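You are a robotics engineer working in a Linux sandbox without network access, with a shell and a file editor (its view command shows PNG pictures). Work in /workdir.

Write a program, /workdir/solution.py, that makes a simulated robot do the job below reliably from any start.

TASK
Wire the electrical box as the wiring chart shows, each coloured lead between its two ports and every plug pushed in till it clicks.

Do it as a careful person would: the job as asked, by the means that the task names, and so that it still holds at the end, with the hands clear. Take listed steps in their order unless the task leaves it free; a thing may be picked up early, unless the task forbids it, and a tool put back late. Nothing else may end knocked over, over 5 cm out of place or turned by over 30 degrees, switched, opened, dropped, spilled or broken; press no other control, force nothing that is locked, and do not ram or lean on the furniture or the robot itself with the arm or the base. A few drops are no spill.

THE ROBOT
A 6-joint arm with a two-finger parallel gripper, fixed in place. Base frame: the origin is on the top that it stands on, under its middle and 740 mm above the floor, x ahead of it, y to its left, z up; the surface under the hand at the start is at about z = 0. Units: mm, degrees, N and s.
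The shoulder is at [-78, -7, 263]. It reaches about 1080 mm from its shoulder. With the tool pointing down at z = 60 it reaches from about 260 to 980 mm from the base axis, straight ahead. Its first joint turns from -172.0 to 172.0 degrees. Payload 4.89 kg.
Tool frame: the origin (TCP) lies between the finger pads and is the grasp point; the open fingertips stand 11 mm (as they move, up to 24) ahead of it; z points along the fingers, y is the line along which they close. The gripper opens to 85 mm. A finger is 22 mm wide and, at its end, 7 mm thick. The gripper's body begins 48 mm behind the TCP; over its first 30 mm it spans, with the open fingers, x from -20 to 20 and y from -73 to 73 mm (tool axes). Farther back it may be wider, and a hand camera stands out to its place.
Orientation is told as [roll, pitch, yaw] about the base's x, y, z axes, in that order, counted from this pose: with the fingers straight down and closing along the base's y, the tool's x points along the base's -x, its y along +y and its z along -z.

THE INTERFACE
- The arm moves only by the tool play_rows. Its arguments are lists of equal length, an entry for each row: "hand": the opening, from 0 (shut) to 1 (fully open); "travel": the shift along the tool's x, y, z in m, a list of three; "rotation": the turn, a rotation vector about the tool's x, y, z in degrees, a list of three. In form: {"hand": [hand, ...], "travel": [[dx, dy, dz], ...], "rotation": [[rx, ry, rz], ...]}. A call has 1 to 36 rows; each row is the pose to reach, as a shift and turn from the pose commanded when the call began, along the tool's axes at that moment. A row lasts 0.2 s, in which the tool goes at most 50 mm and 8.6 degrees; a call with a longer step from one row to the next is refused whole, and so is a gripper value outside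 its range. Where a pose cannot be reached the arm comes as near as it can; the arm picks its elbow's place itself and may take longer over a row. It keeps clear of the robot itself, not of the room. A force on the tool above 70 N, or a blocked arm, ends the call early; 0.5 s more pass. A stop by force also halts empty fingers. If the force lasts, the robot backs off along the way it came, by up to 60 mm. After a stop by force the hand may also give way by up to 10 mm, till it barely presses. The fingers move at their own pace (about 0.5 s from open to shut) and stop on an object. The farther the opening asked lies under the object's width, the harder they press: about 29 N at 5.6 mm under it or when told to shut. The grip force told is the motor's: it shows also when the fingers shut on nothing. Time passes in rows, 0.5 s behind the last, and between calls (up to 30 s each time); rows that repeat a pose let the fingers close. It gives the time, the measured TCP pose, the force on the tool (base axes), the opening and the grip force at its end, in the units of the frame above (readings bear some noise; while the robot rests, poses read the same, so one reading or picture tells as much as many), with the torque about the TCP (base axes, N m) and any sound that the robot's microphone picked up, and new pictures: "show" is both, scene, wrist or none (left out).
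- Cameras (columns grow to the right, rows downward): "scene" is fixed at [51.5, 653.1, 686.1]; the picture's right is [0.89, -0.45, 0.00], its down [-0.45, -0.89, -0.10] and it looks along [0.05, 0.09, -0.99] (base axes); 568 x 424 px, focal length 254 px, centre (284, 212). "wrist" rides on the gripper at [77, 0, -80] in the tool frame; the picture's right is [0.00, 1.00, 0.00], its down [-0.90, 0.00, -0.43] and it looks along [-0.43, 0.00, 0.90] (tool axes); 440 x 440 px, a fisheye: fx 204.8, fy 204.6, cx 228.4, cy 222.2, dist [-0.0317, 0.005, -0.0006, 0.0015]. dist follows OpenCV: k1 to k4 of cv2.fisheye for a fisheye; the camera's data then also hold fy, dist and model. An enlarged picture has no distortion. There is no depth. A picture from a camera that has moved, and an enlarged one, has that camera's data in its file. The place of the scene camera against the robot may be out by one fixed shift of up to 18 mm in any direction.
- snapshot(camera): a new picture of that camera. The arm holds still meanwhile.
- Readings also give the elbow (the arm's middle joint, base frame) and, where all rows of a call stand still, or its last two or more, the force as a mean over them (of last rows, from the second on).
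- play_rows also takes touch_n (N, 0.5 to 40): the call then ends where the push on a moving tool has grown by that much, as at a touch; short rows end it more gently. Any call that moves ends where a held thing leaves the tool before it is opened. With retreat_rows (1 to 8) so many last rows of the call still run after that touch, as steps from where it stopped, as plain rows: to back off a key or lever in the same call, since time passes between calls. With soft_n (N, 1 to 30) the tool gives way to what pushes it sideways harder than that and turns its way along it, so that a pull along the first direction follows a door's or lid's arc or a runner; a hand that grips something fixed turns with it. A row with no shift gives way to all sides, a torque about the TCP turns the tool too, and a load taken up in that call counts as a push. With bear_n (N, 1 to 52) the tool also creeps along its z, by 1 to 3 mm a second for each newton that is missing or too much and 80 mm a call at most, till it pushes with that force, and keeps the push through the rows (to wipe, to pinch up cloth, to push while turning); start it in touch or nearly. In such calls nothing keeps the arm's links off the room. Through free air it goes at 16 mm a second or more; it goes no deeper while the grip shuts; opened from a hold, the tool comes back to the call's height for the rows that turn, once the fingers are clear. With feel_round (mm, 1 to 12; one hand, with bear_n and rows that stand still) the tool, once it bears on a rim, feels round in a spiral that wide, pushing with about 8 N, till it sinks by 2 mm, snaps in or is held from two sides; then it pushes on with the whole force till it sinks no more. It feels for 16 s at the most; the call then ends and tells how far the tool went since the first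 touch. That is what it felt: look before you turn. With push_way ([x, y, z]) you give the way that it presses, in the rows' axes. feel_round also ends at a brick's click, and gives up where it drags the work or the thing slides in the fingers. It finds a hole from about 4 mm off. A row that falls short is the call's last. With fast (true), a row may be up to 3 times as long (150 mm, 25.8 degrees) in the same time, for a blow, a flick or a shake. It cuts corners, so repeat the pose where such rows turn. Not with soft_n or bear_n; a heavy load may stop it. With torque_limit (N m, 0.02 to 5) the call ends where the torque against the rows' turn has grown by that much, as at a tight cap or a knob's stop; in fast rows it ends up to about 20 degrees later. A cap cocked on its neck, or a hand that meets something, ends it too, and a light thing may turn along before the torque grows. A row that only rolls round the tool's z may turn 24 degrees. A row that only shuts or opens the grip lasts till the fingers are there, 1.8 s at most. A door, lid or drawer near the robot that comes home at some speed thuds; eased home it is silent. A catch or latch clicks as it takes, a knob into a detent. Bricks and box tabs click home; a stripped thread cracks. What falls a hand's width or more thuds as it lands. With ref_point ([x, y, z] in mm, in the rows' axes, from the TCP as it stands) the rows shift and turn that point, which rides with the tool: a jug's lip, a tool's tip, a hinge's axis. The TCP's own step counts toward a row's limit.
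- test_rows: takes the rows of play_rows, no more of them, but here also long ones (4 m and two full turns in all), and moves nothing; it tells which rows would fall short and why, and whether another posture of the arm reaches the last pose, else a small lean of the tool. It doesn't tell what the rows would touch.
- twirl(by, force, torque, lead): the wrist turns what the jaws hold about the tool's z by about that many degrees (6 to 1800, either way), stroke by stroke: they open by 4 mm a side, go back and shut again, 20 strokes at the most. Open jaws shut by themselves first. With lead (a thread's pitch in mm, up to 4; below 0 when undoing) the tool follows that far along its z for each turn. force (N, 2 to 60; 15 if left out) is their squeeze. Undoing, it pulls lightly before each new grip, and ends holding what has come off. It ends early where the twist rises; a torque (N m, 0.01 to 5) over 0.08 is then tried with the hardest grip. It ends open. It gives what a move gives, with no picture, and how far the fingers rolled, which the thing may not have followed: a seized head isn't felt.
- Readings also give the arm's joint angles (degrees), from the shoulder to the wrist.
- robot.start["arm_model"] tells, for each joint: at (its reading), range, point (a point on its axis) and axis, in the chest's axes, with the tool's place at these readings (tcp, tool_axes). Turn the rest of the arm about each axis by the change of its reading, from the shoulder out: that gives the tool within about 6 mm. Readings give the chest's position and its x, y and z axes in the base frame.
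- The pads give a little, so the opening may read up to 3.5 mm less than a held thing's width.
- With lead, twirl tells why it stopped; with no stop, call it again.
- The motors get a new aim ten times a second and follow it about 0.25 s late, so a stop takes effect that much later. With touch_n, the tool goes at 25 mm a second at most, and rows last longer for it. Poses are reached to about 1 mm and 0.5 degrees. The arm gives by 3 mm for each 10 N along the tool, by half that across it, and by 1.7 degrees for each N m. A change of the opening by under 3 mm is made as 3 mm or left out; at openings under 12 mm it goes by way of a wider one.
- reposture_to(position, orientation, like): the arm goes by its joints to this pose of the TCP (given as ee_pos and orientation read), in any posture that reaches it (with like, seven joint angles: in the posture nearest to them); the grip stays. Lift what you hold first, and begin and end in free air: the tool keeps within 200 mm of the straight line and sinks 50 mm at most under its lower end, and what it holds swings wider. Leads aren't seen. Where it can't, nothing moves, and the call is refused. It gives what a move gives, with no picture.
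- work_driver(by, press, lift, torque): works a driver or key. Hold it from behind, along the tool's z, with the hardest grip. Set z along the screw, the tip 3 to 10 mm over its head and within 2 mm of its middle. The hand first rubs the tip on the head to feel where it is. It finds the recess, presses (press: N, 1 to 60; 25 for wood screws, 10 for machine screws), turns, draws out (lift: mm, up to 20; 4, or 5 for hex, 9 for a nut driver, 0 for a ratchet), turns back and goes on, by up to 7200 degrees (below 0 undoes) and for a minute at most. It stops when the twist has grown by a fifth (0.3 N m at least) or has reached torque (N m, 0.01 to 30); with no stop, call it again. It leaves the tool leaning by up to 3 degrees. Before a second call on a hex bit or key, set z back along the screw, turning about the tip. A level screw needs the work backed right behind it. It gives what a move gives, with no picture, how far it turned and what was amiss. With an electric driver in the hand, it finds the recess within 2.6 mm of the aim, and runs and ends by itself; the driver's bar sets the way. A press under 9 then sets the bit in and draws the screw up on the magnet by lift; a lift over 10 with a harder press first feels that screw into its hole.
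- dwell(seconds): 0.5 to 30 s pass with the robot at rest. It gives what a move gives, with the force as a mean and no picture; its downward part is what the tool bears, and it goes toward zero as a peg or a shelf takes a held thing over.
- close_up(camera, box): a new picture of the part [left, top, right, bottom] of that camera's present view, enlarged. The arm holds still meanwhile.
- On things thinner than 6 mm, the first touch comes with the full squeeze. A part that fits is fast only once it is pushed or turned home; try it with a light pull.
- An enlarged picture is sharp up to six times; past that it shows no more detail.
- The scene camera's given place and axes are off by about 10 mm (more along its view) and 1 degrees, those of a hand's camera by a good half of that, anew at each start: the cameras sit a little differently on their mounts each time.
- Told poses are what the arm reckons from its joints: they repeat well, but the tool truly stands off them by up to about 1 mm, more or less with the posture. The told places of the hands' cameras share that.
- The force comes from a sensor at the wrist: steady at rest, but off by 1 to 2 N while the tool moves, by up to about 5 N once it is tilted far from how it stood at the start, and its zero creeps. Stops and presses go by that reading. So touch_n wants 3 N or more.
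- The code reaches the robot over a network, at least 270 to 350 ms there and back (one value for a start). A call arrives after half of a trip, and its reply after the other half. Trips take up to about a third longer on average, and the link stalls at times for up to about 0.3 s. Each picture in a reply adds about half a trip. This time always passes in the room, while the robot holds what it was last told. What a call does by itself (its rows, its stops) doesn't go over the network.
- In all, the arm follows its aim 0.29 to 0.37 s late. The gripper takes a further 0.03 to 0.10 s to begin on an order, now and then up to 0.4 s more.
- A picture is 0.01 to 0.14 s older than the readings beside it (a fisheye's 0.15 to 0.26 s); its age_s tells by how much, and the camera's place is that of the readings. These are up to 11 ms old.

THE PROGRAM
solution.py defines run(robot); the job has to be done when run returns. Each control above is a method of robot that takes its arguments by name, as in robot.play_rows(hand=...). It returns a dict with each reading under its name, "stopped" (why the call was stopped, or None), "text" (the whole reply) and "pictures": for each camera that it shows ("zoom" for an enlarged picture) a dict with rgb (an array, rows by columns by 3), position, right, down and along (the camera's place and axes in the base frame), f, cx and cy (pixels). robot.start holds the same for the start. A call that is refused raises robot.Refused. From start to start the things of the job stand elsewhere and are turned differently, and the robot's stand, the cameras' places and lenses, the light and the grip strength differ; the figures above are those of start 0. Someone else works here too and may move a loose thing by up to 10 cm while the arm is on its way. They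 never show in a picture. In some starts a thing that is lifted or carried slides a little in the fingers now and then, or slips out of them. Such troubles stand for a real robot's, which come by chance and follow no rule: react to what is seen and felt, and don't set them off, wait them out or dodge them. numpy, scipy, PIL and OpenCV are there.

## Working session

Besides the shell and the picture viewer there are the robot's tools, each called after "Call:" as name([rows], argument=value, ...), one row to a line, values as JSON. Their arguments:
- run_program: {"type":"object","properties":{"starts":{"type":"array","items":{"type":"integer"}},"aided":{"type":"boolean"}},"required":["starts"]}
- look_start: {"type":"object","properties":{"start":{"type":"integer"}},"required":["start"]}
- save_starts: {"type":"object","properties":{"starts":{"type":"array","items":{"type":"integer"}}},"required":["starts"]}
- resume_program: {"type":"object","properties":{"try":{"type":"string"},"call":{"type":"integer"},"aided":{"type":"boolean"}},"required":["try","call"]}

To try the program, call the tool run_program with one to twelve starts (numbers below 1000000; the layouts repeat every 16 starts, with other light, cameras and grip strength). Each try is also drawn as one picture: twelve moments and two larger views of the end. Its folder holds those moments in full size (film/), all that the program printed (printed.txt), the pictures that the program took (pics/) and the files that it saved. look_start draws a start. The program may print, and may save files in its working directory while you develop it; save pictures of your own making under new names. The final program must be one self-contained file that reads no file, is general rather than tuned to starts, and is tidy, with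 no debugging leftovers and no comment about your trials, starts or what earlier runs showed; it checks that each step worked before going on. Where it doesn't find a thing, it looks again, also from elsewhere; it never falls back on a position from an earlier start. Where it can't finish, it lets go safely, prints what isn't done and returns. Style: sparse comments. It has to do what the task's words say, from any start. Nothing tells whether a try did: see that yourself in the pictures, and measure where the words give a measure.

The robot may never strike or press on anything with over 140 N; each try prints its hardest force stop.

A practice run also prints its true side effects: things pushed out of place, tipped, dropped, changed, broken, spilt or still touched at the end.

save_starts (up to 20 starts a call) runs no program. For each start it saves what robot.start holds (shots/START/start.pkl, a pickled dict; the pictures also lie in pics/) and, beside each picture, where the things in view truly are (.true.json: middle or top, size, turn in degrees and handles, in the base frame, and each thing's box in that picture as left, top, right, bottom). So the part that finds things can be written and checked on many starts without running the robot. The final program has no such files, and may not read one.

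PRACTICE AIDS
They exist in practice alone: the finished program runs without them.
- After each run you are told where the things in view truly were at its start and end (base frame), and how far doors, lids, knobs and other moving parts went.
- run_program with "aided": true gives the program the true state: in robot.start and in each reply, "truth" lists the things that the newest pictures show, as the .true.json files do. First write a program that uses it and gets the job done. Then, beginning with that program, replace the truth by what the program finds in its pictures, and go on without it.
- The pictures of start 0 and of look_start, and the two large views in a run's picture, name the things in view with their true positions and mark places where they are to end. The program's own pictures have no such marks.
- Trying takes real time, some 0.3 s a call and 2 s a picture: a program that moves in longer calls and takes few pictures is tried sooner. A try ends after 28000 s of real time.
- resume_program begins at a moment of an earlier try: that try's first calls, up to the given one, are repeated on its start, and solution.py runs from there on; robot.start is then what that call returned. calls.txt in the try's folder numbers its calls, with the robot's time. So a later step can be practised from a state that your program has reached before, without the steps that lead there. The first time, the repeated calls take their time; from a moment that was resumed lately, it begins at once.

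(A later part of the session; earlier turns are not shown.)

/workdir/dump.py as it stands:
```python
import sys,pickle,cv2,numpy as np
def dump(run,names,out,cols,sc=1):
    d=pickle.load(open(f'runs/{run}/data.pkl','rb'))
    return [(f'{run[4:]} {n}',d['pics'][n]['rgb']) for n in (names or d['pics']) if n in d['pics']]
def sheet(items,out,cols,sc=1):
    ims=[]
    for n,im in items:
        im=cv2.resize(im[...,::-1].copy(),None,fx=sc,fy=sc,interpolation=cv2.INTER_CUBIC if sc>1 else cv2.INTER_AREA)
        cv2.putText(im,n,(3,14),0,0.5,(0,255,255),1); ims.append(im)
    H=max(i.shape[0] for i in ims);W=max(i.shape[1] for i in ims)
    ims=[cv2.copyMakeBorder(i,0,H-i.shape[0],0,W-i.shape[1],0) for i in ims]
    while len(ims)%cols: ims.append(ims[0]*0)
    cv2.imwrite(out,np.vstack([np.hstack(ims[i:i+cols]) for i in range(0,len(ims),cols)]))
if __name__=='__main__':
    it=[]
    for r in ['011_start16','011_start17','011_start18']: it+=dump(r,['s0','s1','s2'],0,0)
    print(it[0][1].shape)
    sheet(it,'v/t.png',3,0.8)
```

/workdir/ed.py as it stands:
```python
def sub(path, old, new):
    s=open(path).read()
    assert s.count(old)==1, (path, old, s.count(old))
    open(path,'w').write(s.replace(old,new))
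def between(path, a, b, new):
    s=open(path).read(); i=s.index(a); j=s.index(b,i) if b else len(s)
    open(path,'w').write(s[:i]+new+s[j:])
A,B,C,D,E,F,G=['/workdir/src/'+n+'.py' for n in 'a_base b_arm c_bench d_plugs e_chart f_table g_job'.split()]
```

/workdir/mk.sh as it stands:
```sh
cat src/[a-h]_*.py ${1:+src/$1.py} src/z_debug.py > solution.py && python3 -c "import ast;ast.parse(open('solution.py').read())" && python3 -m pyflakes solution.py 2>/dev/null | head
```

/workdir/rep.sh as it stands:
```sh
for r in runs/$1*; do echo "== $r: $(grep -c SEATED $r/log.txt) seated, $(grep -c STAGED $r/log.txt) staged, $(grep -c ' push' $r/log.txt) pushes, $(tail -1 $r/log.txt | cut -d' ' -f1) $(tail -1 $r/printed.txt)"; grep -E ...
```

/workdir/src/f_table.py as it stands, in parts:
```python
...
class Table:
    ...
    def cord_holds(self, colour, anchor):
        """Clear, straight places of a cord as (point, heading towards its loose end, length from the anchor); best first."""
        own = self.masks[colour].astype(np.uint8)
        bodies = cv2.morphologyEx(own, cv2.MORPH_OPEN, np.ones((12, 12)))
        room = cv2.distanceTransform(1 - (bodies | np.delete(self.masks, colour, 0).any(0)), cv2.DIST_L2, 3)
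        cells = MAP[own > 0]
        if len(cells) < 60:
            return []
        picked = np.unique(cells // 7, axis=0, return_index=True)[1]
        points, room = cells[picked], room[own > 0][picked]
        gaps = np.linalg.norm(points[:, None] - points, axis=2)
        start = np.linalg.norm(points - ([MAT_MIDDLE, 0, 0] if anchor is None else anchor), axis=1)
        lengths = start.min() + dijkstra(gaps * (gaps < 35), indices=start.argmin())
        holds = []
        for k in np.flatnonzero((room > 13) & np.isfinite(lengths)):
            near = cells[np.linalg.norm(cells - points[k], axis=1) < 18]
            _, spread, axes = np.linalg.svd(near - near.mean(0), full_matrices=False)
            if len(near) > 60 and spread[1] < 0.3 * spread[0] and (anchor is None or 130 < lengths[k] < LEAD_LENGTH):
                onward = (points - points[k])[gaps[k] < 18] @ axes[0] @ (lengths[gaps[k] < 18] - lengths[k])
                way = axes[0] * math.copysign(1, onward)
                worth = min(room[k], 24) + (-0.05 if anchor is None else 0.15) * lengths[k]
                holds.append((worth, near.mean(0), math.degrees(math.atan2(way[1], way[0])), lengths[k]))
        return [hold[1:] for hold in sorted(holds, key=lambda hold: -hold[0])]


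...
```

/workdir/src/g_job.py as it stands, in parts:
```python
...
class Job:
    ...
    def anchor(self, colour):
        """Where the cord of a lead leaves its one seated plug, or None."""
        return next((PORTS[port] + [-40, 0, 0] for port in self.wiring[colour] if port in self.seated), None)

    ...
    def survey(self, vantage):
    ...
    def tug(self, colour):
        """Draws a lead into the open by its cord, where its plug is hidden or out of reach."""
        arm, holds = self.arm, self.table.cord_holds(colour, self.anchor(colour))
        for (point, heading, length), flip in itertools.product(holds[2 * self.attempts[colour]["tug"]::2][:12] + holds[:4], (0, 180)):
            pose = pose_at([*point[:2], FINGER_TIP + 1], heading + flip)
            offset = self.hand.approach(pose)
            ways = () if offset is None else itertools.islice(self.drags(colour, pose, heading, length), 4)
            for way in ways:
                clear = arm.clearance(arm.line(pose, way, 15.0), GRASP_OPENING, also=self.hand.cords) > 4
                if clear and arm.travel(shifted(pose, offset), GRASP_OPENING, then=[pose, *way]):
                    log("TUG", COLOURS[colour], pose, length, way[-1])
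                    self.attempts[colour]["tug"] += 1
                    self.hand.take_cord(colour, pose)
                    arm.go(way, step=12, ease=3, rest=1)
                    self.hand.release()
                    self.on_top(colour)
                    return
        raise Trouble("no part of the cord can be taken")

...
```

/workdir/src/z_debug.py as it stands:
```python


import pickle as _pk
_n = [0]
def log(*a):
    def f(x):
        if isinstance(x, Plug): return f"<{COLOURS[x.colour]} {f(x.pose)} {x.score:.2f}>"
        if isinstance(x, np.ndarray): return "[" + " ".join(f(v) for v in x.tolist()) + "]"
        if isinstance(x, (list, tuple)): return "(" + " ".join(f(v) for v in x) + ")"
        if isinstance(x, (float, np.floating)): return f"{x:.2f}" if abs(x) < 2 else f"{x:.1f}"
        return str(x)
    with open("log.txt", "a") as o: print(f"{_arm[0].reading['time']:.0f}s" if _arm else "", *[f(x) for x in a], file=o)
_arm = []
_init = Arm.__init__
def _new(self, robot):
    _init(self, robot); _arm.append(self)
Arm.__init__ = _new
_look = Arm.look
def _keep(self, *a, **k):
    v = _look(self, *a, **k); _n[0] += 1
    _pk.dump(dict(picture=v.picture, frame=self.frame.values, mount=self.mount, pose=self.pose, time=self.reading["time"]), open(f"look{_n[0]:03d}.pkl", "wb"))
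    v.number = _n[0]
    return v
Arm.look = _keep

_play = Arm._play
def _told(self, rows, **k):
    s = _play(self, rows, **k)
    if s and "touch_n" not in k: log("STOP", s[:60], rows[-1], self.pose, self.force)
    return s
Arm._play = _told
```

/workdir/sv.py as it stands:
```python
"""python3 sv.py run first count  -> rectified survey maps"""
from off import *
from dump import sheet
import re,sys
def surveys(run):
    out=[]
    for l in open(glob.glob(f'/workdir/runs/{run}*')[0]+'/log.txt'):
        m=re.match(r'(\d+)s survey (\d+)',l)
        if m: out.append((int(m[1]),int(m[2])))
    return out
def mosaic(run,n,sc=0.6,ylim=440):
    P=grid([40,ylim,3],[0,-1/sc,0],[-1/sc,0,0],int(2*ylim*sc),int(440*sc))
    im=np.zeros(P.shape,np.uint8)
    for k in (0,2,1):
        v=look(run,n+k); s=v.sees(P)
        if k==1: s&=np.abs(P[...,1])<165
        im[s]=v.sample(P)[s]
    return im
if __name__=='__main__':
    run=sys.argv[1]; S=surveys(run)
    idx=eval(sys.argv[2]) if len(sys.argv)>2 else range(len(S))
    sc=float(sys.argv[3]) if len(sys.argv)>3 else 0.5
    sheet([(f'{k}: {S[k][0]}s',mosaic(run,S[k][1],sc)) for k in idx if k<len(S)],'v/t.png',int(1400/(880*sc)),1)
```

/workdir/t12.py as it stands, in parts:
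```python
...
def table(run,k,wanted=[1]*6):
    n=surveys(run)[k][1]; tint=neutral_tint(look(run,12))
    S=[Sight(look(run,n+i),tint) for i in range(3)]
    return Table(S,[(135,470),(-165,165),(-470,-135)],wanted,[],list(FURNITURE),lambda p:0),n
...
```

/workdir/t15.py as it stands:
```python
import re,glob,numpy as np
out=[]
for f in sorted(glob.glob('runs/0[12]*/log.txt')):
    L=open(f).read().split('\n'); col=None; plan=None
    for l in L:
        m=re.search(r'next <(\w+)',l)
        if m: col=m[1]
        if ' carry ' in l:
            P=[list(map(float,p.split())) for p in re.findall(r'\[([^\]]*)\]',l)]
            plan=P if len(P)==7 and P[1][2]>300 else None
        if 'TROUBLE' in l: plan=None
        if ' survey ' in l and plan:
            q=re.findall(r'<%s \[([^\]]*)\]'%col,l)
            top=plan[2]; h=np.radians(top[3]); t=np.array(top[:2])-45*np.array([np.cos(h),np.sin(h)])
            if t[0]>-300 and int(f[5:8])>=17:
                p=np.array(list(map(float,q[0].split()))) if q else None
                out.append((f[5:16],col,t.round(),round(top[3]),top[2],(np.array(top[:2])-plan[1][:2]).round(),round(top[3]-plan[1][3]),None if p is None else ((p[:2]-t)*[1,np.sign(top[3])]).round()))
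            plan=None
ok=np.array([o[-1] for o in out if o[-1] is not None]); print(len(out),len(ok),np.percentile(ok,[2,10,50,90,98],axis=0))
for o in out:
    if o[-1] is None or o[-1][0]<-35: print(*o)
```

View /workdir/v/t.png

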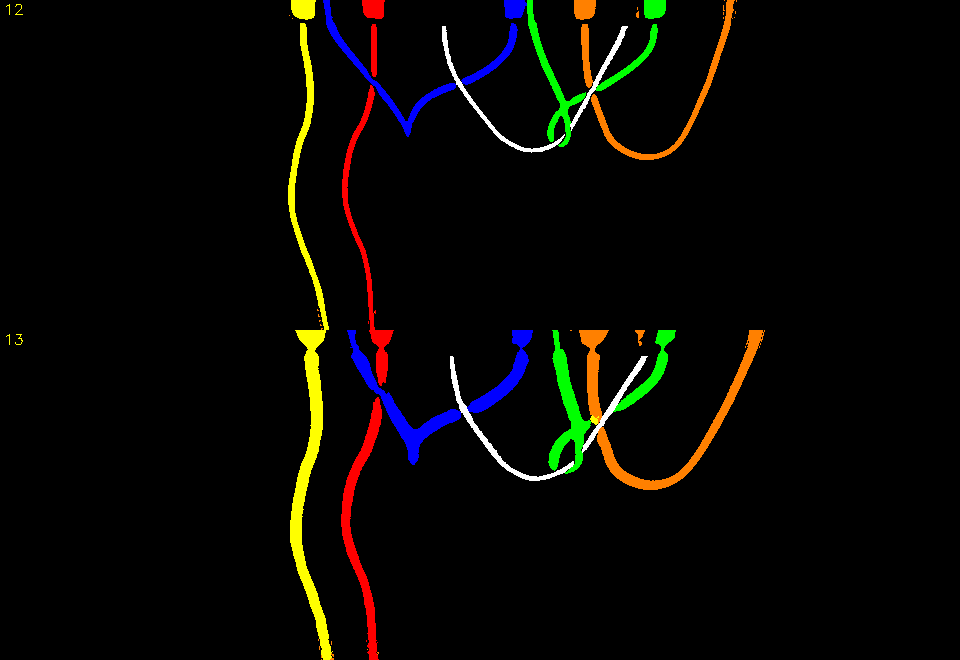

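```bash
cd /workdir && cat > /tmp/e1.py <<'E'
from ed import *
sub(F,'spread[1] < 0.3 * spread[0]','spread[1] < 0.35 * spread[0]')
sub(G,'''        arm, holds = self.arm, self.table.cord_holds(colour, self.anchor(colour))
''','''        self.survey(0)
        arm, holds = self.arm, self.table.cord_holds(colour, self.anchor(colour))
''')
E
PYTHONPATH=. python3 /tmp/e1.py && sh mk.sh
```

```text
(no output)
```

Call:
run_program(starts=[48,49,50,51,52,53,54,55,56,57,58,59])

```text
start 48: the program ran to its end; ended at 1843 s after 1175 calls; force stops 1, the hardest at 70 N; side effects: none; picture: runs/029_start48/film.png
truly, at the start (base frame, mm): green lead middle [96.0, 807.0, 3.0]; green plug middle [192.0, 818.0, 7.0], turned -82.0 degrees; green plug middle [199.0, 766.0, 7.0], turned -82.0 degrees; red lead middle [-41.0, 712.0, 3.0]; red plug middle [39.0, 783.0, 7.0], turned -62.0 degrees; red plug middle [63.0, 737.0, 7.0], turned -62.0 degrees; orange lead middle [72.0, 682.0, 3.0]; orange plug middle [174.0, 715.0, 7.0], turned -86.0 degrees; orange plug middle [178.0, 663.0, 7.0], turned -86.0 degrees; yellow lead middle [83.0, 548.0, 3.0]; yellow plug middle [189.0, 553.0, 7.0], turned -102.0 degrees; yellow plug middle [179.0, 502.0, 7.0], turned -102.0 degrees; blue lead middle [32.0, 446.0, 3.0]; blue plug middle [139.0, 457.0, 7.0], turned -98.0 degrees; blue plug middle [131.0, 406.0, 7.0], turned -98.0 degrees; white lead middle [-32.0, 356.0, 3.0]
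truly, at the end (base frame, mm): green lead middle [122.0, 524.0, 44.0]; green plug middle [209.0, 562.0, 106.0], turned -90.0 degrees; green plug middle [209.0, 440.0, 40.0], turned -90.0 degrees; red lead middle [131.0, 761.0, 36.0]; red plug middle [209.0, 790.0, 107.0], turned -90.0 degrees; red plug middle [208.0, 696.0, 40.0], turned -91.0 degrees; orange lead middle [86.0, 565.0, 17.0]; orange plug middle [57.0, 670.0, 11.0], turned -62.0 degrees; orange plug middle [209.0, 504.0, 40.0], turned -90.0 degrees; yellow lead middle [81.0, 693.0, 29.0]; yellow plug middle [121.0, 592.0, 14.0], turned -113.0 degrees; yellow plug middle [209.0, 760.0, 40.0], turned -90.0 degrees; blue lead middle [96.0, 588.0, 20.0]; blue plug middle [51.0, 700.0, 9.0], turned -124.0 degrees; blue plug middle [209.0, 568.0, 40.0], turned -90.0 degrees; white lead middle [119.0, 569.0, 57.0]
Not done: orange in ALARM, yellow in PUMP, blue in FAN

start 49: the program ran to its end; ended at 924 s after 586 calls; force stops 1, the hardest at 70 N; side effects: none; picture: runs/029_start49/film.png
truly, at the start (base frame, mm): green lead middle [350.0, -298.0, 3.0]; green plug middle [299.0, -204.0, 7.0], turned 15.0 degrees; green plug middle [349.0, -191.0, 7.0], turned 15.0 degrees; red lead middle [502.0, -349.0, 3.0]; red plug middle [419.0, -281.0, 7.0], turned 37.0 degrees; red plug middle [461.0, -250.0, 7.0], turned 37.0 degrees; orange lead middle [583.0, -235.0, 3.0]; orange plug middle [559.0, -131.0, 7.0], turned -1.0 degrees; orange plug middle [611.0, -132.0, 7.0], turned -1.0 degrees; yellow lead middle [711.0, -193.0, 3.0]; yellow plug middle [728.0, -128.0, 7.0], turned 15.0 degrees; yellow plug middle [778.0, -115.0, 7.0], turned 15.0 degrees; blue lead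 middle [769.0, -300.0, 3.0]; blue plug middle [738.0, -197.0, 7.0], turned 3.0 degrees; blue plug middle [790.0, -194.0, 7.0], turned 3.0 degrees; white lead middle [879.0, -341.0, 3.0]
truly, at the end (base frame, mm): green lead middle [697.0, -174.0, 46.0]; green plug middle [760.0, -91.0, 40.0], turned 0.0 degrees; green plug middle [638.0, -91.0, 106.0], turned 0.0 degrees; red lead middle [441.0, -177.0, 49.0]; red plug middle [504.0, -91.0, 40.0], turned 0.0 degrees; red plug middle [410.0, -91.0, 106.0], turned 0.0 degrees; orange lead middle [741.0, -190.0, 58.0]; orange plug middle [696.0, -91.0, 40.0], turned 0.0 degrees; orange plug middle [790.0, -91.0, 106.0], turned 0.0 degrees; yellow lead middle [479.0, -174.0, 85.0]; yellow plug middle [440.0, -91.0, 40.0], turned 1.0 degrees; yellow plug middle [563.0, -198.0, 19.0], turned -10.0 degrees; blue lead middle [560.0, -171.0, 58.0]; blue plug middle [632.0, -91.0, 40.0], turned -1.0 degrees; blue plug middle [487.0, -91.0, 106.0], turned 1.0 degrees; white lead middle [630.0, -186.0, 65.0]
Not done: yellow in PUMP

start 50: the program ran to its end; ended at 958 s after 606 calls; force stops 0; side effects: none; picture: runs/029_start50/film.png
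truly, at the start (base frame, mm): green lead middle [941.0, -114.0, 3.0]; green plug middle [997.0, -206.0, 7.0], turned -163.0 degrees; green plug middle [947.0, -221.0, 7.0], turned -163.0 degrees; red lead middle [839.0, -72.0, 3.0]; red plug middle [896.0, -162.0, 7.0], turned -162.0 degrees; red plug middle [847.0, -178.0, 7.0], turned -162.0 degrees; orange lead middle [745.0, -70.0, 3.0]; orange plug middle [791.0, -167.0, 7.0], turned -168.0 degrees; orange plug middle [740.0, -177.0, 7.0], turned -168.0 degrees; yellow lead middle [567.0, -74.0, 3.0]; yellow plug middle [593.0, -178.0, 7.0], turned 180.0 degrees; yellow plug middle [541.0, -178.0, 7.0], turned 180.0 degrees; blue lead middle [321.0, -71.0, 3.0]; blue plug middle [354.0, -173.0, 7.0], turned -176.0 degrees; blue plug middle [302.0, -177.0, 7.0], turned -176.0 degrees; white lead middle [233.0, -126.0, 3.0]
truly, at the end (base frame, mm): green lead middle [507.0, -117.0, 44.0]; green plug middle [562.0, -209.0, 106.0], turned -180.0 degrees; green plug middle [440.0, -209.0, 40.0], turned 180.0 degrees; red lead middle [739.0, -109.0, 61.0]; red plug middle [790.0, -209.0, 106.0], turned 180.0 degrees; red plug middle [696.0, -209.0, 40.0], turned -180.0 degrees; orange lead middle [443.0, -123.0, 46.0]; orange plug middle [410.0, -209.0, 106.0], turned 180.0 degrees; orange plug middle [504.0, -209.0, 40.0], turned -180.0 degrees; yellow lead middle [698.0, -123.0, 54.0]; yellow plug middle [638.0, -209.0, 106.0], turned 180.0 degrees; yellow plug middle [760.0, -209.0, 40.0], turned -180.0 degrees; blue lead middle [650.0, -119.0, 49.0]; blue plug middle [568.0, -209.0, 40.0], turned 0.0 degrees; blue plug middle [714.0, -209.0, 106.0], turned 0.0 degrees; white lead middle [549.0, -125.0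, 48.0]
All six leads are plugged in as the chart shows.

start 51: the program ran to its end; ended at 1100 s after 770 calls; force stops 0; side effects: none; picture: runs/029_start51/film.png
truly, at the start (base frame, mm): green lead middle [913.0, -106.0, 3.0]; green plug middle [872.0, -206.0, 7.0], turned 144.0 degrees; green plug middle [830.0, -175.0, 7.0], turned 144.0 degrees; red lead middle [831.0, 21.0, 3.0]; red plug middle [811.0, -84.0, 7.0], turned 155.0 degrees; red plug middle [764.0, -62.0, 7.0], turned 155.0 degrees; orange lead middle [716.0, -39.0, 3.0]; orange plug middle [738.0, -144.0, 7.0], turned 178.0 degrees; orange plug middle [686.0, -142.0, 7.0], turned 178.0 degrees; yellow lead middle [565.0, -8.0, 3.0]; yellow plug middle [587.0, -113.0, 7.0], turned 178.0 degrees; yellow plug middle [535.0, -111.0, 7.0], turned 178.0 degrees; blue lead middle [310.0, -76.0, 3.0]; blue plug middle [392.0, -146.0, 7.0], turned -145.0 degrees; blue plug middle [349.0, -176.0, 7.0], turned -145.0 degrees; white lead middle [188.0, -131.0, 3.0]
truly, at the end (base frame, mm): green lead middle [510.0, -114.0, 50.0]; green plug middle [562.0, -209.0, 106.0], turned -180.0 degrees; green plug middle [440.0, -209.0, 40.0], turned 180.0 degrees; red lead middle [752.0, -114.0, 47.0]; red plug middle [790.0, -209.0, 106.0], turned -180.0 degrees; red plug middle [696.0, -209.0, 40.0], turned 180.0 degrees; orange lead middle [444.0, -122.0, 50.0]; orange plug middle [410.0, -209.0, 106.0], turned 180.0 degrees; orange plug middle [504.0, -209.0, 40.0], turned -180.0 degrees; yellow lead middle [685.0, -126.0, 48.0]; yellow plug middle [638.0, -209.0, 106.0], turned 180.0 degrees; yellow plug middle [760.0, -209.0, 40.0], turned -180.0 degrees; blue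 lead middle [628.0, -123.0, 74.0]; blue plug middle [568.0, -209.0, 40.0], turned -180.0 degrees; blue plug middle [714.0, -209.0, 106.0], turned -180.0 degrees; white lead middle [569.0, -125.0, 69.0]
All six leads are plugged in as the chart shows.

start 52: the program ran to its end; ended at 828 s after 487 calls; force stops 0; side effects: none; picture: runs/029_start52/film.png
truly, at the start (base frame, mm): green lead middle [364.0, 85.0, 4.0]; green plug middle [306.0, 177.0, 7.0], turned 16.0 degrees; green plug middle [356.0, 191.0, 7.0], turned 16.0 degrees; red lead middle [401.0, 11.0, 3.0]; red plug middle [369.0, 113.0, 7.0], turned 3.0 degrees; red plug middle [421.0, 116.0, 7.0], turned 3.0 degrees; orange lead middle [535.0, -19.0, 3.0]; orange plug middle [496.0, 80.0, 7.0], turned 7.0 degrees; orange plug middle [548.0, 87.0, 7.0], turned 7.0 degrees; yellow lead middle [843.0, 15.0, 3.0]; yellow plug middle [805.0, 115.0, 7.0], turned 7.0 degrees; yellow plug middle [856.0, 122.0, 7.0], turned 7.0 degrees; blue lead middle [781.0, -85.0, 3.0]; blue plug middle [797.0, 22.0, 7.0], turned -22.0 degrees; blue plug middle [845.0, 2.0, 7.0], turned -22.0 degrees; white lead middle [989.0, 60.0, 3.0]
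truly, at the end (base frame, mm): green lead middle [748.0, 74.0, 53.0]; green plug middle [810.0, 159.0, 40.0], turned 0.0 degrees; green plug middle [688.0, 159.0, 106.0], turned 0.0 degrees; red lead middle [494.0, 72.0, 50.0]; red plug middle [554.0, 159.0, 40.0], turned 0.0 degrees; red plug middle [460.0, 159.0, 106.0], turned 0.0 degrees; orange lead middle [790.0, 60.0, 61.0]; orange plug middle [746.0, 159.0, 40.0], turned 0.0 degrees; orange plug middle [840.0, 159.0, 106.0], turned 0.0 degrees; yellow lead middle [555.0, 74.0, 58.0]; yellow plug middle [490.0, 159.0, 40.0], turned 0.0 degrees; yellow plug middle [612.0, 159.0, 106.0], turned 0.0 degrees; blue lead middle [616.0, 78.0, 59.0]; blue plug middle [682.0, 159.0, 40.0], turned 0.0 degrees; blue plug middle [536.0, 159.0, 106.0], turned 0.0 degrees; white lead middle [683.0, 63.0, 70.0]
All six leads are plugged in as the chart shows.

start 53: the program ran to its end; ended at 759 s after 454 calls; force stops 0; side effects: none; picture: runs/029_start53/film.png
truly, at the start (base frame, mm): green lead middle [978.0, -83.0, 3.0]; green plug middle [1014.0, -184.0, 7.0], turned -175.0 degrees; green plug middle [962.0, -189.0, 7.0], turned -175.0 degrees; red lead middle [776.0, -67.0, 3.0]; red plug middle [810.0, -143.0, 7.0], turned -145.0 degrees; red plug middle [767.0, -173.0, 7.0], turned -145.0 degrees; orange lead middle [723.0, 7.0, 3.0]; orange plug middle [760.0, -93.0, 7.0], turned -173.0 degrees; orange plug middle [709.0, -99.0, 7.0], turned -173.0 degrees; yellow lead middle [571.0, 2.0, 3.0]; yellow plug middle [649.0, -71.0, 7.0], turned -147.0 degrees; yellow plug middle [605.0, -99.0, 7.0], turned -147.0 degrees; blue lead middle [427.0, 21.0, 3.0]; blue plug middle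 [477.0, -65.0, 7.0], turned -170.0 degrees; blue plug middle [428.0, -94.0, 7.0], turned -170.0 degrees; white lead middle [408.0, 20.0, 6.0]
truly, at the end (base frame, mm): green lead middle [557.0, -114.0, 49.0]; green plug middle [612.0, -209.0, 106.0], turned -180.0 degrees; green plug middle [490.0, -209.0, 40.0], turned 180.0 degrees; red lead middle [829.0, -133.0, 47.0]; red plug middle [840.0, -209.0, 106.0], turned 180.0 degrees; red plug middle [746.0, -209.0, 40.0], turned -180.0 degrees; orange lead middle [492.0, -122.0, 50.0]; orange plug middle [460.0, -209.0, 106.0], turned 180.0 degrees; orange plug middle [554.0, -209.0, 40.0], turned -180.0 degrees; yellow lead middle [739.0, -123.0, 51.0]; yellow plug middle [688.0, -209.0, 106.0], turned 180.0 degrees; yellow plug middle [810.0, -209.0, 40.0], turned -180.0 degrees; blue lead middle [698.0, -117.0, 49.0]; blue plug middle [764.0, -209.0, 106.0], turned -180.0 degrees; blue plug middle [618.0, -209.0, 40.0], turned 180.0 degrees; white lead middle [601.0, -124.0, 49.0]
All six leads are plugged in as the chart shows.

start 54: the program ran to its end; ended at 1050 s after 682 calls; force stops 0; side effects: none; picture: runs/029_start54/film.png
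truly, at the start (base frame, mm): green lead middle [309.0, 60.0, 3.0]; green plug middle [318.0, 167.0, 7.0], turned -19.0 degrees; green plug middle [367.0, 150.0, 7.0], turned -19.0 degrees; red lead middle [494.0, -37.0, 3.0]; red plug middle [425.0, 46.0, 7.0], turned 26.0 degrees; red plug middle [472.0, 68.0, 7.0], turned 26.0 degrees; orange lead middle [582.0, 16.0, 3.0]; orange plug middle [592.0, 123.0, 7.0], turned -19.0 degrees; orange plug middle [641.0, 106.0, 7.0], turned -19.0 degrees; yellow lead middle [741.0, -23.0, 3.0]; yellow plug middle [704.0, 78.0, 7.0], turned 6.0 degrees; yellow plug middle [756.0, 83.0, 7.0], turned 6.0 degrees; blue lead middle [889.0, -39.0, 3.0]; blue plug middle [825.0, 47.0, 7.0], turned 23.0 degrees; blue plug middle [873.0, 67.0, 7.0], turned 23.0 degrees; white lead middle [888.0, 58.0, 4.0]
truly, at the end (base frame, mm): green lead middle [754.0, 67.0, 55.0]; green plug middle [688.0, 159.0, 106.0], turned 0.0 degrees; green plug middle [810.0, 159.0, 40.0], turned 0.0 degrees; red lead middle [491.0, 74.0, 47.0]; red plug middle [554.0, 159.0, 40.0], turned 0.0 degrees; red plug middle [460.0, 159.0, 106.0], turned 0.0 degrees; orange lead middle [778.0, 61.0, 63.0]; orange plug middle [746.0, 159.0, 40.0], turned 0.0 degrees; orange plug middle [840.0, 159.0, 106.0], turned 0.0 degrees; yellow lead middle [558.0, 66.0, 47.0]; yellow plug middle [490.0, 159.0, 40.0], turned 0.0 degrees; yellow plug middle [612.0, 159.0, 106.0], turned 0.0 degrees; blue lead middle [600.0, 76.0, 48.0]; blue plug middle [682.0, 159.0, 40.0], turned 0.0 degrees; blue plug middle [536.0, 159.0, 106.0], turned 0.0 degrees; white lead middle [686.0, 35.0, 35.0]
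Not done: white in FLOW

start 55: the program ran to its end; ended at 825 s after 486 calls; force stops 0; side effects: none; picture: runs/029_start55/film.png
truly, at the start (base frame, mm): green lead middle [-71.0, 869.0, 3.0]; green plug middle [21.0, 925.0, 7.0], turned -73.0 degrees; green plug middle [36.0, 875.0, 7.0], turned -73.0 degrees; red lead middle [84.0, 722.0, 11.0]; red plug middle [188.0, 712.0, 7.0], turned -108.0 degrees; red plug middle [172.0, 663.0, 7.0], turned -108.0 degrees; orange lead middle [0.0, 746.0, 3.0]; orange plug middle [107.0, 749.0, 7.0], turned -103.0 degrees; orange plug middle [95.0, 698.0, 7.0], turned -103.0 degrees; yellow lead middle [50.0, 474.0, 3.0]; yellow plug middle [128.0, 547.0, 7.0], turned -61.0 degrees; yellow plug middle [154.0, 501.0, 7.0], turned -61.0 degrees; blue lead middle [-52.0, 400.0, 3.0]; blue plug middle [26.0, 473.0, 7.0], turned -61.0 degrees; blue plug middle [52.0, 428.0, 7.0], turned -61.0 degrees; white lead middle [-4.0, 322.0, 3.0]
truly, at the end (base frame, mm): green lead middle [115.0, 509.0, 47.0]; green plug middle [209.0, 562.0, 106.0], turned -90.0 degrees; green plug middle [209.0, 440.0, 40.0], turned -90.0 degrees; red lead middle [109.0, 738.0, 67.0]; red plug middle [209.0, 790.0, 106.0], turned -90.0 degrees; red plug middle [209.0, 696.0, 40.0], turned -90.0 degrees; orange lead middle [115.0, 449.0, 46.0]; orange plug middle [209.0, 504.0, 40.0], turned -90.0 degrees; orange plug middle [209.0, 410.0, 106.0], turned -90.0 degrees; yellow lead middle [123.0, 696.0, 54.0]; yellow plug middle [209.0, 638.0, 106.0], turned -90.0 degrees; yellow plug middle [209.0, 760.0, 40.0], turned -90.0 degrees; blue lead middle [114.0, 629.0, 74.0]; blue plug middle [209.0, 714.0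, 106.0], turned -90.0 degrees; blue plug middle [209.0, 568.0, 40.0], turned -90.0 degrees; white lead middle [123.0, 567.0, 63.0]
All six leads are plugged in as the chart shows.

start 56: the program ran to its end; ended at 990 s after 563 calls; force stops 0; side effects: none; picture: runs/029_start56/film.png
truly, at the start (base frame, mm): green lead middle [53.0, 857.0, 3.0]; green plug middle [147.0, 909.0, 7.0], turned -76.0 degrees; green plug middle [160.0, 858.0, 7.0], turned -76.0 degrees; red lead middle [-19.0, 781.0, 3.0]; red plug middle [88.0, 797.0, 7.0], turned -96.0 degrees; red plug middle [82.0, 745.0, 7.0], turned -96.0 degrees; orange lead middle [89.0, 573.0, 3.0]; orange plug middle [195.0, 566.0, 7.0], turned -106.0 degrees; orange plug middle [181.0, 516.0, 7.0], turned -106.0 degrees; yellow lead middle [101.0, 448.0, 4.0]; yellow plug middle [195.0, 435.0, 7.0], turned -115.0 degrees; yellow plug middle [173.0, 387.0, 7.0], turned -115.0 degrees; blue lead middle [-41.0, 523.0, 3.0]; blue plug middle [66.0, 536.0, 7.0], turned -97.0 degrees; blue plug middle [60.0, 485.0, 7.0], turned -97.0 degrees; white lead middle [-83.0, 395.0, 3.0]
truly, at the end (base frame, mm): green lead middle [111.0, 500.0, 60.0]; green plug middle [209.0, 562.0, 106.0], turned -90.0 degrees; green plug middle [209.0, 440.0, 40.0], turned -90.0 degrees; red lead middle [114.0, 752.0, 47.0]; red plug middle [209.0, 790.0, 106.0], turned -90.0 degrees; red plug middle [209.0, 696.0, 40.0], turned -90.0 degrees; orange lead middle [127.0, 448.0, 45.0]; orange plug middle [209.0, 410.0, 106.0], turned -90.0 degrees; orange plug middle [209.0, 504.0, 40.0], turned -90.0 degrees; yellow lead middle [130.0, 699.0, 54.0]; yellow plug middle [209.0, 638.0,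 106.0], turned -90.0 degrees; yellow plug middle [209.0, 760.0, 40.0], turned -90.0 degrees; blue lead middle [117.0, 626.0, 80.0]; blue plug middle [209.0, 714.0, 106.0], turned -90.0 degrees; blue plug middle [209.0, 568.0, 40.0], turned -90.0 degrees; white lead middle [123.0, 566.0, 65.0]
All six leads are plugged in as the chart shows.

start 57: the program ran to its end; ended at 807 s after 515 calls; force stops 0; side effects: none; picture: runs/029_start57/film.png
truly, at the start (base frame, mm): green lead middle [581.0, 489.0, 3.0]; green plug middle [662.0, 422.0, 7.0], turned -139.0 degrees; green plug middle [623.0, 388.0, 7.0], turned -139.0 degrees; red lead middle [476.0, 576.0, 3.0]; red plug middle [534.0, 485.0, 7.0], turned -162.0 degrees; red plug middle [484.0, 469.0, 7.0], turned -162.0 degrees; orange lead middle [418.0, 374.0, 3.0]; orange plug middle [524.0, 369.0, 7.0], turned -107.0 degrees; orange plug middle [509.0, 319.0, 7.0], turned -107.0 degrees; yellow lead middle [330.0, 229.0, 3.0]; yellow plug middle [407.0, 155.0, 7.0], turned -148.0 degrees; yellow plug middle [363.0, 127.0, 7.0], turned -148.0 degrees; blue lead middle [406.0, 278.0, 3.0]; blue plug middle [508.0, 247.0, 7.0], turned -121.0 degrees; blue plug middle [482.0, 202.0, 7.0], turned -121.0 degrees; white lead middle [118.0, 280.0, 2.0]
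truly, at the end (base frame, mm): green lead middle [410.0, 238.0, 58.0]; green plug middle [510.0, 214.0, 106.0], turned -135.0 degrees; green plug middle [424.0, 128.0, 40.0], turned -135.0 degrees; red lead middle [577.0, 416.0, 47.0]; red plug middle [671.0, 375.0, 106.0], turned -135.0 degrees; red plug middle [605.0, 309.0, 40.0], turned -135.0 degrees; orange lead middle [364.0, 192.0, 52.0]; orange plug middle [403.0, 107.0, 106.0], turned -135.0 degrees; orange plug middle [469.0, 173.0, 40.0], turned -135.0 degrees; yellow lead middle [539.0, 359.0, 47.0]; yellow plug middle [564.0, 268.0, 106.0], turned -135.0 degrees; yellow plug middle [650.0, 354.0, 40.0], turned -135.0 degrees; blue lead middle [491.0, 331.0, 73.0]; blue plug middle [618.0, 322.0, 106.0], turned -135.0 degrees; blue plug middle [514.0, 218.0, 40.0], turned -135.0 degrees; white lead middle [455.0, 275.0, 60.0]
All six leads are plugged in as the chart shows.

start 58: the program ran to its end; ended at 941 s after 566 calls; force stops 0; side effects: none; picture: runs/029_start58/film.png
truly, at the start (base frame, mm): green lead middle [557.0, -617.0, 3.0]; green plug middle [509.0, -713.0, 7.0], turned 139.0 degrees; green plug middle [469.0, -680.0, 7.0], turned 139.0 degrees; red lead middle [632.0, -415.0, 3.0]; red plug middle [570.0, -503.0, 7.0], turned 131.0 degrees; red plug middle [536.0, -464.0, 7.0], turned 131.0 degrees; orange lead middle [522.0, -501.0, 3.0]; orange plug middle [478.0, -601.0, 7.0], turned 136.0 degrees; orange plug middle [440.0, -565.0, 7.0], turned 136.0 degrees; yellow lead middle [377.0, -399.0, 3.0]; yellow plug middle [327.0, -493.0, 7.0], turned 138.0 degrees; yellow plug middle [288.0, -459.0, 7.0], turned 138.0 degrees; blue lead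 middle [255.0, -306.0, 3.0]; blue plug middle [208.0, -389.0, 7.0], turned 153.0 degrees; blue plug middle [161.0, -365.0, 7.0], turned 153.0 degrees; white lead middle [333.0, -160.0, 3.0]
truly, at the end (base frame, mm): green lead middle [335.0, -436.0, 60.0]; green plug middle [320.0, -545.0, 106.0], turned 135.0 degrees; green plug middle [234.0, -459.0, 40.0], turned 135.0 degrees; red lead middle [521.0, -607.0, 59.0]; red plug middle [482.0, -707.0, 106.0], turned 135.0 degrees; red plug middle [415.0, -640.0, 40.0], turned 135.0 degrees; orange lead middle [305.0, -408.0, 45.0]; orange plug middle [213.0, -438.0, 106.0], turned 135.0 degrees; orange plug middle [279.0, -504.0, 40.0], turned 135.0 degrees; yellow lead middle [463.0, -577.0, 46.0]; yellow plug middle [374.0, -599.0, 106.0], turned 135.0 degrees; yellow plug middle [460.0, -685.0, 40.0], turned 135.0 degrees; blue lead middle [445.0, -555.0, 45.0]; blue plug middle [325.0, -550.0, 40.0], turned 135.0 degrees; blue plug middle [428.0, -653.0, 106.0], turned 135.0 degrees; white lead middle [366.0, -477.0, 46.0]
All six leads are plugged in as the chart shows.

start 59: the program ran to its end; ended at 888 s after 543 calls; force stops 0; side effects: none; picture: runs/029_start59/film.png
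truly, at the start (base frame, mm): green lead middle [624.0, -752.0, 3.0]; green plug middle [533.0, -809.0, 7.0], turned 108.0 degrees; green plug middle [516.0, -760.0, 7.0], turned 108.0 degrees; red lead middle [528.0, -660.0, 3.0]; red plug middle [444.0, -726.0, 7.0], turned 114.0 degrees; red plug middle [423.0, -679.0, 7.0], turned 114.0 degrees; orange lead middle [397.0, -516.0, 3.0]; orange plug middle [396.0, -624.0, 7.0], turned 164.0 degrees; orange plug middle [343.0, -608.0, 7.0], turned 165.0 degrees; yellow lead middle [411.0, -501.0, 6.0]; yellow plug middle [313.0, -544.0, 7.0], turned 99.0 degrees; yellow plug middle [304.0, -492.0, 7.0], turned 100.0 degrees; blue lead middle [267.0, -334.0, 3.0]; blue plug middle [225.0, -433.0, 7.0], turned 142.0 degrees; blue plug middle [183.0, -401.0, 7.0], turned 144.0 degrees; white lead middle [289.0, -248.0, 4.0]
truly, at the end (base frame, mm): green lead middle [272.0, -431.0, 57.0]; green plug middle [250.0, -545.0, 106.0], turned 135.0 degrees; green plug middle [163.0, -459.0, 40.0], turned 135.0 degrees; red lead middle [449.0, -620.0, 50.0]; red plug middle [345.0, -640.0, 40.0], turned 135.0 degrees; red plug middle [411.0, -706.0, 106.0], turned 135.0 degrees; orange lead middle [248.0, -411.0, 59.0]; orange plug middle [209.0, -504.0, 40.0], turned 135.0 degrees; orange plug middle [142.0, -438.0, 106.0], turned 134.0 degrees; yellow lead middle [399.0, -573.0, 50.0]; yellow plug middle [304.0, -599.0, 106.0], turned 135.0 degrees; yellow plug middle [390.0, -684.0, 40.0], turned 139.0 degrees; blue lead middle [364.0, -526.0, 67.0]; blue plug middle [357.0, -653.0, 106.0], turned 135.0 degrees; blue plug middle [254.0, -550.0, 40.0], turned 135.0 degrees; white lead middle [311.0, -488.0, 59.0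]
All six leads are plugged in as the chart shows.
```

```bash
cd /workdir && sh rep.sh 029 10 | cut -c1-520; grep -c TOUCHED runs/029*/log.txt | grep -v :0; python3 t15.py | tail -12 | grep -E "^029|^[0-9]+ "
```

```text
== runs/029_start48: 10 seated, 13 staged, 11 pushes, 1841s Not done: orange in ALARM, yellow in PUMP, blue in FAN
485s the plug has been moved;705s no part of the cord can be taken;736s TUG blue [-146.1 -13.8 24.5 102.3 0.00 0.00] 285.5 [-220.0 30.0 2;909s STOP stopped in row 6: the held thing left the tool; the commande;909s the plug slipped out;918s GONE 8 0.00 0.97 159;982s other leads lie on the plug;1085s other leads lie on the plug;1153s the plug has been moved;1216s the plug has been moved;
== runs/029_start49: 11 seated, 0 staged, 11 pushes, 922s Not done: yellow in PUMP
692s the plug has been moved;735s the fingers did not close on the plug;752s the plug is not where it was;778s STOP stopped in row 1: the force on the tool passed its limit at ;781s the plug slipped out;802s the plug is not where it was;839s the plug is not where it was;868s no part of the cord can be taken;888s no part of the cord can be taken;908s no part of the cord can be taken;
== runs/029_start50: 12 seated, 4 staged, 12 pushes, 956s All six leads are plugged in as the chart shows.
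364s there is no way to carry the plug;
== runs/029_start51: 12 seated, 5 staged, 16 pushes, 1099s All six leads are plugged in as the chart shows.
255s there is no way to carry the plug;475s there is no way to carry the plug;
== runs/029_start52: 12 seated, 1 staged, 12 pushes, 826s All six leads are plugged in as the chart shows.
727s TUG yellow [-293.6 171.8 24.5 -173.9 0.00 0.00] 295.0 [-220.0 210;
== runs/029_start53: 12 seated, 1 staged, 13 pushes, 758s All six leads are plugged in as the chart shows.

== runs/029_start54: 11 seated, 3 staged, 18 pushes, 1048s Not done: white in FLOW
596s the plug did not go in;626s the plug is not where it was;646s the plug is not where it was;928s the plug is not where it was;944s the plug is not where it was;959s the plug is not where it was;975s the plug is not where it was;993s the plug is not where it was;1011s the plug is not where it was;1035s the plug is not where it was;
== runs/029_start55: 12 seated, 2 staged, 12 pushes, 823s All six leads are plugged in as the chart shows.

== runs/029_start56: 12 seated, 3 staged, 12 pushes, 988s All six leads are plugged in as the chart shows.
383s the plug lies otherwise than it seemed;795s TUG blue [-286.9 -48.9 24.5 171.3 0.00 0.00] 296.6 [-220.0 -150.0;912s STOP out of reach [-251.7 -172.6 77.7 196.7 -14.7 -50.1] [-249.4 ;
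== runs/029_start57: 12 seated, 0 staged, 14 pushes, 806s All six leads are plugged in as the chart shows.
710s TUG green [-296.3 -174.3 24.5 172.1 0.00 0.00] 299.9 [-220.0 -210;
== runs/029_start58: 12 seated, 2 staged, 13 pushes, 940s All six leads are plugged in as the chart shows.
670s the plug lies otherwise than it seemed;695s the plug lies otherwise than it seemed;720s the plug lies otherwise than it seemed;843s TUG green [-288.8 -179.2 24.5 174.4 0.00 0.00] 290.2 [-220.0 -210;
== runs/029_start59: 12 seated, 2 staged, 12 pushes, 887s All six leads are plugged in as the chart shows.
337s the plug lies otherwise than it seemed;363s a finger came down on something;759s TUG orange [-293.3 -62.2 24.5 178.3 0.00 0.00] 298.5 [-220.0 30.0;
029_start48 red [-220.  196.] 60 390.0 [-44.  54.] 32 [-50. -63.]
029_start50 yellow [-220.  260.] 60 390.0 [-108.  306.] 60 [-40. -40.]
029_start52 blue [-195. -132.] -60 390.0 [-30.  22.] -40 [-46. -31.]
029_start52 orange [-245. -196.] -60 390.0 [-132. -337.] -67 [-44. -37.]
029_start52 yellow [-245.   60.] -60 390.0 [-132.  227.] -67 None
029_start56 blue [-245.   68.] 60 390.0 [-98. 166.] 70 None
029_start56 orange [-220.    4.] 60 390.0 [-108.  125.] 79 [-66. -71.]
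029_start57 white [-195.   72.] 60 360.0 [ 18. 203.] 57 [-43.  18.]
029_start57 green [-245.  -60.] 60 390.0 [-132. -237.] 62 None
029_start58 green [-245.  -60.] 60 390.0 [-132. -234.] 56 None
029_start58 red [-245.  196.] 60 390.0 [-32. 126.] 64 [-42. -47.]
029_start59 orange [-245. -196.] -60 390.0 [-132. -308.] -75 None
```

```bash
cd /workdir && grep -B9 -A3 STOP runs/029_start48/log.txt | cut -c1-230; python3 sv.py 029_start48 "range(5,20)" 0.52
```

```text
860s carry [-161.8 64.4 115.0 68.9] [-158.3 35.5 115.0 68.9] [-190.0 60.0 80.0 69.0] [-190.0 60.0 40.0 69.0] [-190.0 60.0 30.0 69.0]
874s STAGED
883s survey 154 <orange [-101.4 49.3 7.0 90.7 0.00 0.00] 0.88> <blue [-160.3 66.0 7.0 66.1 0.00 0.00] 1.02>
883s costs ((orange 8.7 4.6) (blue 10.2 2.1))
883s next <orange [-101.4 49.3 7.0 90.7 0.00 0.00] 0.88> 11
890s examine 157 <orange [-103.0 49.5 7.0 92.8 0.00 0.00] 1.02>
894s grasp 158 <orange [-103.0 49.6 7.2 92.7 0.10 0.09] 0.49> <orange [-103.1 49.1 7.3 92.7 1.66 -0.87] 0.48> 2.9 (0 -30 0) 0 1.50 [-1.08 22.5 39.0]
905s width 18.8 [0.19 0.34 1.32 -0.15 -0.10 0.00] [-0.07 0.65 4.9]
905s carry [-102.9 49.9 115.0 92.5] [-117.0 6.1 115.0 92.5] [-220.0 20.0 80.0 93.0] [-220.0 20.0 40.0 93.0] [-220.0 20.0 30.0 93.0]
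909s STOP stopped in row 6: the held thing left the tool; the commande [-220.5 28.7 50.4 93.0 -30.0 0.00] [-126.2 26.7 130.9 92.6 -29.9 0.00] [-0.40 0.20 0.80]
909s TROUBLE the plug slipped out
918s GONE 8 0.00 0.97 159
922s survey 161 <orange [-126.4 138.4 7.0 122.4 0.00 0.00] 0.82> <yellow [-91.2 -24.8 7.0 -64.2 0.00 0.00] 0.76> <blue [-141.1 87.8 7.0 60.4 0.00 0.00] 1.03>
--
1241s grasp 226 <orange [-186.0 26.1 13.5 144.6 -32.1 -1.93] 0.28> <orange [-184.8 24.2 8.5 146.1 0.06 80.5] 0.35> 3.5 (0 0 -10) 0 5.2 [0.00 0.00 45.0]
1248s width 14.8 [0.26 0.11 0.15 0.14 -0.08 -0.16] [-0.31 0.72 1.15]
1248s carry [-176.1 -9.9 80.0 150.1] [-220.0 -20.0 80.0 45.0] [-220.0 -20.0 40.0 45.0] [-220.0 -20.0 30.0 45.0]
1265s STAGED
1274s survey 229 <orange [-224.0 -13.8 7.0 83.8 0.00 0.00] 0.99> <yellow [-109.4 -61.2 7.0 161.6 0.00 0.00] 0.84> <blue [-144.6 67.3 7.0 67.7 0.00 0.00] 0.92>
1274s costs ((orange 5.0 2.1) (yellow 14.2 5.7) (blue 11.3 4.6))
1274s next <orange [-224.0 -13.8 7.0 83.8 0.00 0.00] 0.99> 11
1281s examine 232 <orange [-223.1 -7.3 7.0 92.0 0.00 0.00] 0.68>
1286s grasp 233 <orange [-223.2 -13.0 16.1 56.8 -38.4 50.1] 0.43> <orange [-223.2 -13.1 15.7 58.4 -37.3 47.9] 0.51> 2.8 (0 15 0) 0 5.2 [0.00 0.00 45.0]
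1292s STOP stopped in row 3: the held thing left the tool; the commande [-223.5 -0.95 34.8 56.8 -23.4 -20.0] [-223.3 -0.77 34.5 56.4 -23.1 -20.1] [-0.53 0.55 3.0]
1292s width 0.00 [0.11 0.18 -0.33 -0.37 0.34 -0.11] [-0.53 0.55 3.0]
1292s TROUBLE the fingers did not close on the plug
1304s survey 236 <orange [-221.7 -13.2 7.0 78.4 0.00 0.00] 1.00> <yellow [-111.7 -59.7 7.0 161.5 0.00 0.00] 0.84> <blue [-146.4 67.8 7.0 72.3 0.00 0.00] 0.85>
--
1352s carry [-148.0 66.6 115.0 75.7] [-148.6 37.0 115.0 75.7] [-160.0 80.0 80.0 75.0] [-160.0 80.0 40.0 75.0] [-160.0 80.0 30.0 75.0]
1366s STAGED
1375s survey 250 <orange [-214.6 -9.3 7.0 79.8 0.00 0.00] 0.98> <yellow [-102.3 -49.0 7.0 -187.0 0.00 0.00] 0.86> <blue [-156.9 73.2 7.0 89.4 0.00 0.00] 0.86>
1375s costs ((orange 14.4 4.6) (yellow 14.9 6.4))
1375s next <orange [-214.6 -9.3 7.0 79.8 0.00 0.00] 0.98> 11
1382s examine 253 <orange [-213.2 -2.4 7.0 93.1 0.00 0.00] 0.65>
1386s grasp 254 <orange [-214.4 -8.7 15.9 64.9 -25.9 39.9] 0.52> <orange [-214.9 -9.6 17.3 65.2 -26.2 39.1] 0.52> 0.34 (0 29 0) -1.50 1.50 [0.00 0.00 45.0]
1392s width 0.00 [1.80 0.70 5.6 0.18 0.10 0.17] [0.55 -1.94 10.4]
1392s TROUBLE the fingers did not close on the plug
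1394s STOP stopped in row 1: the force on the tool passed its limit at  [-207.4 -12.1 37.3 64.9 3.1 20.0] [-205.4 -10.6 43.8 65.1 3.1 19.9] [0.50 -2.9 8.8]
1404s survey 257 <orange [-218.9 -7.7 7.0 85.1 0.00 0.00] 1.00> <yellow [-98.7 -48.4 7.0 -188.6 0.00 0.00] 0.90> <blue [-154.9 71.2 7.0 90.1 0.00 0.00] 0.86>
1404s costs ((orange 17.8 4.6) (yellow 14.5 7.1))
1404s next <yellow [-98.7 -48.4 7.0 -188.6 0.00 0.00] 0.90> 8
```

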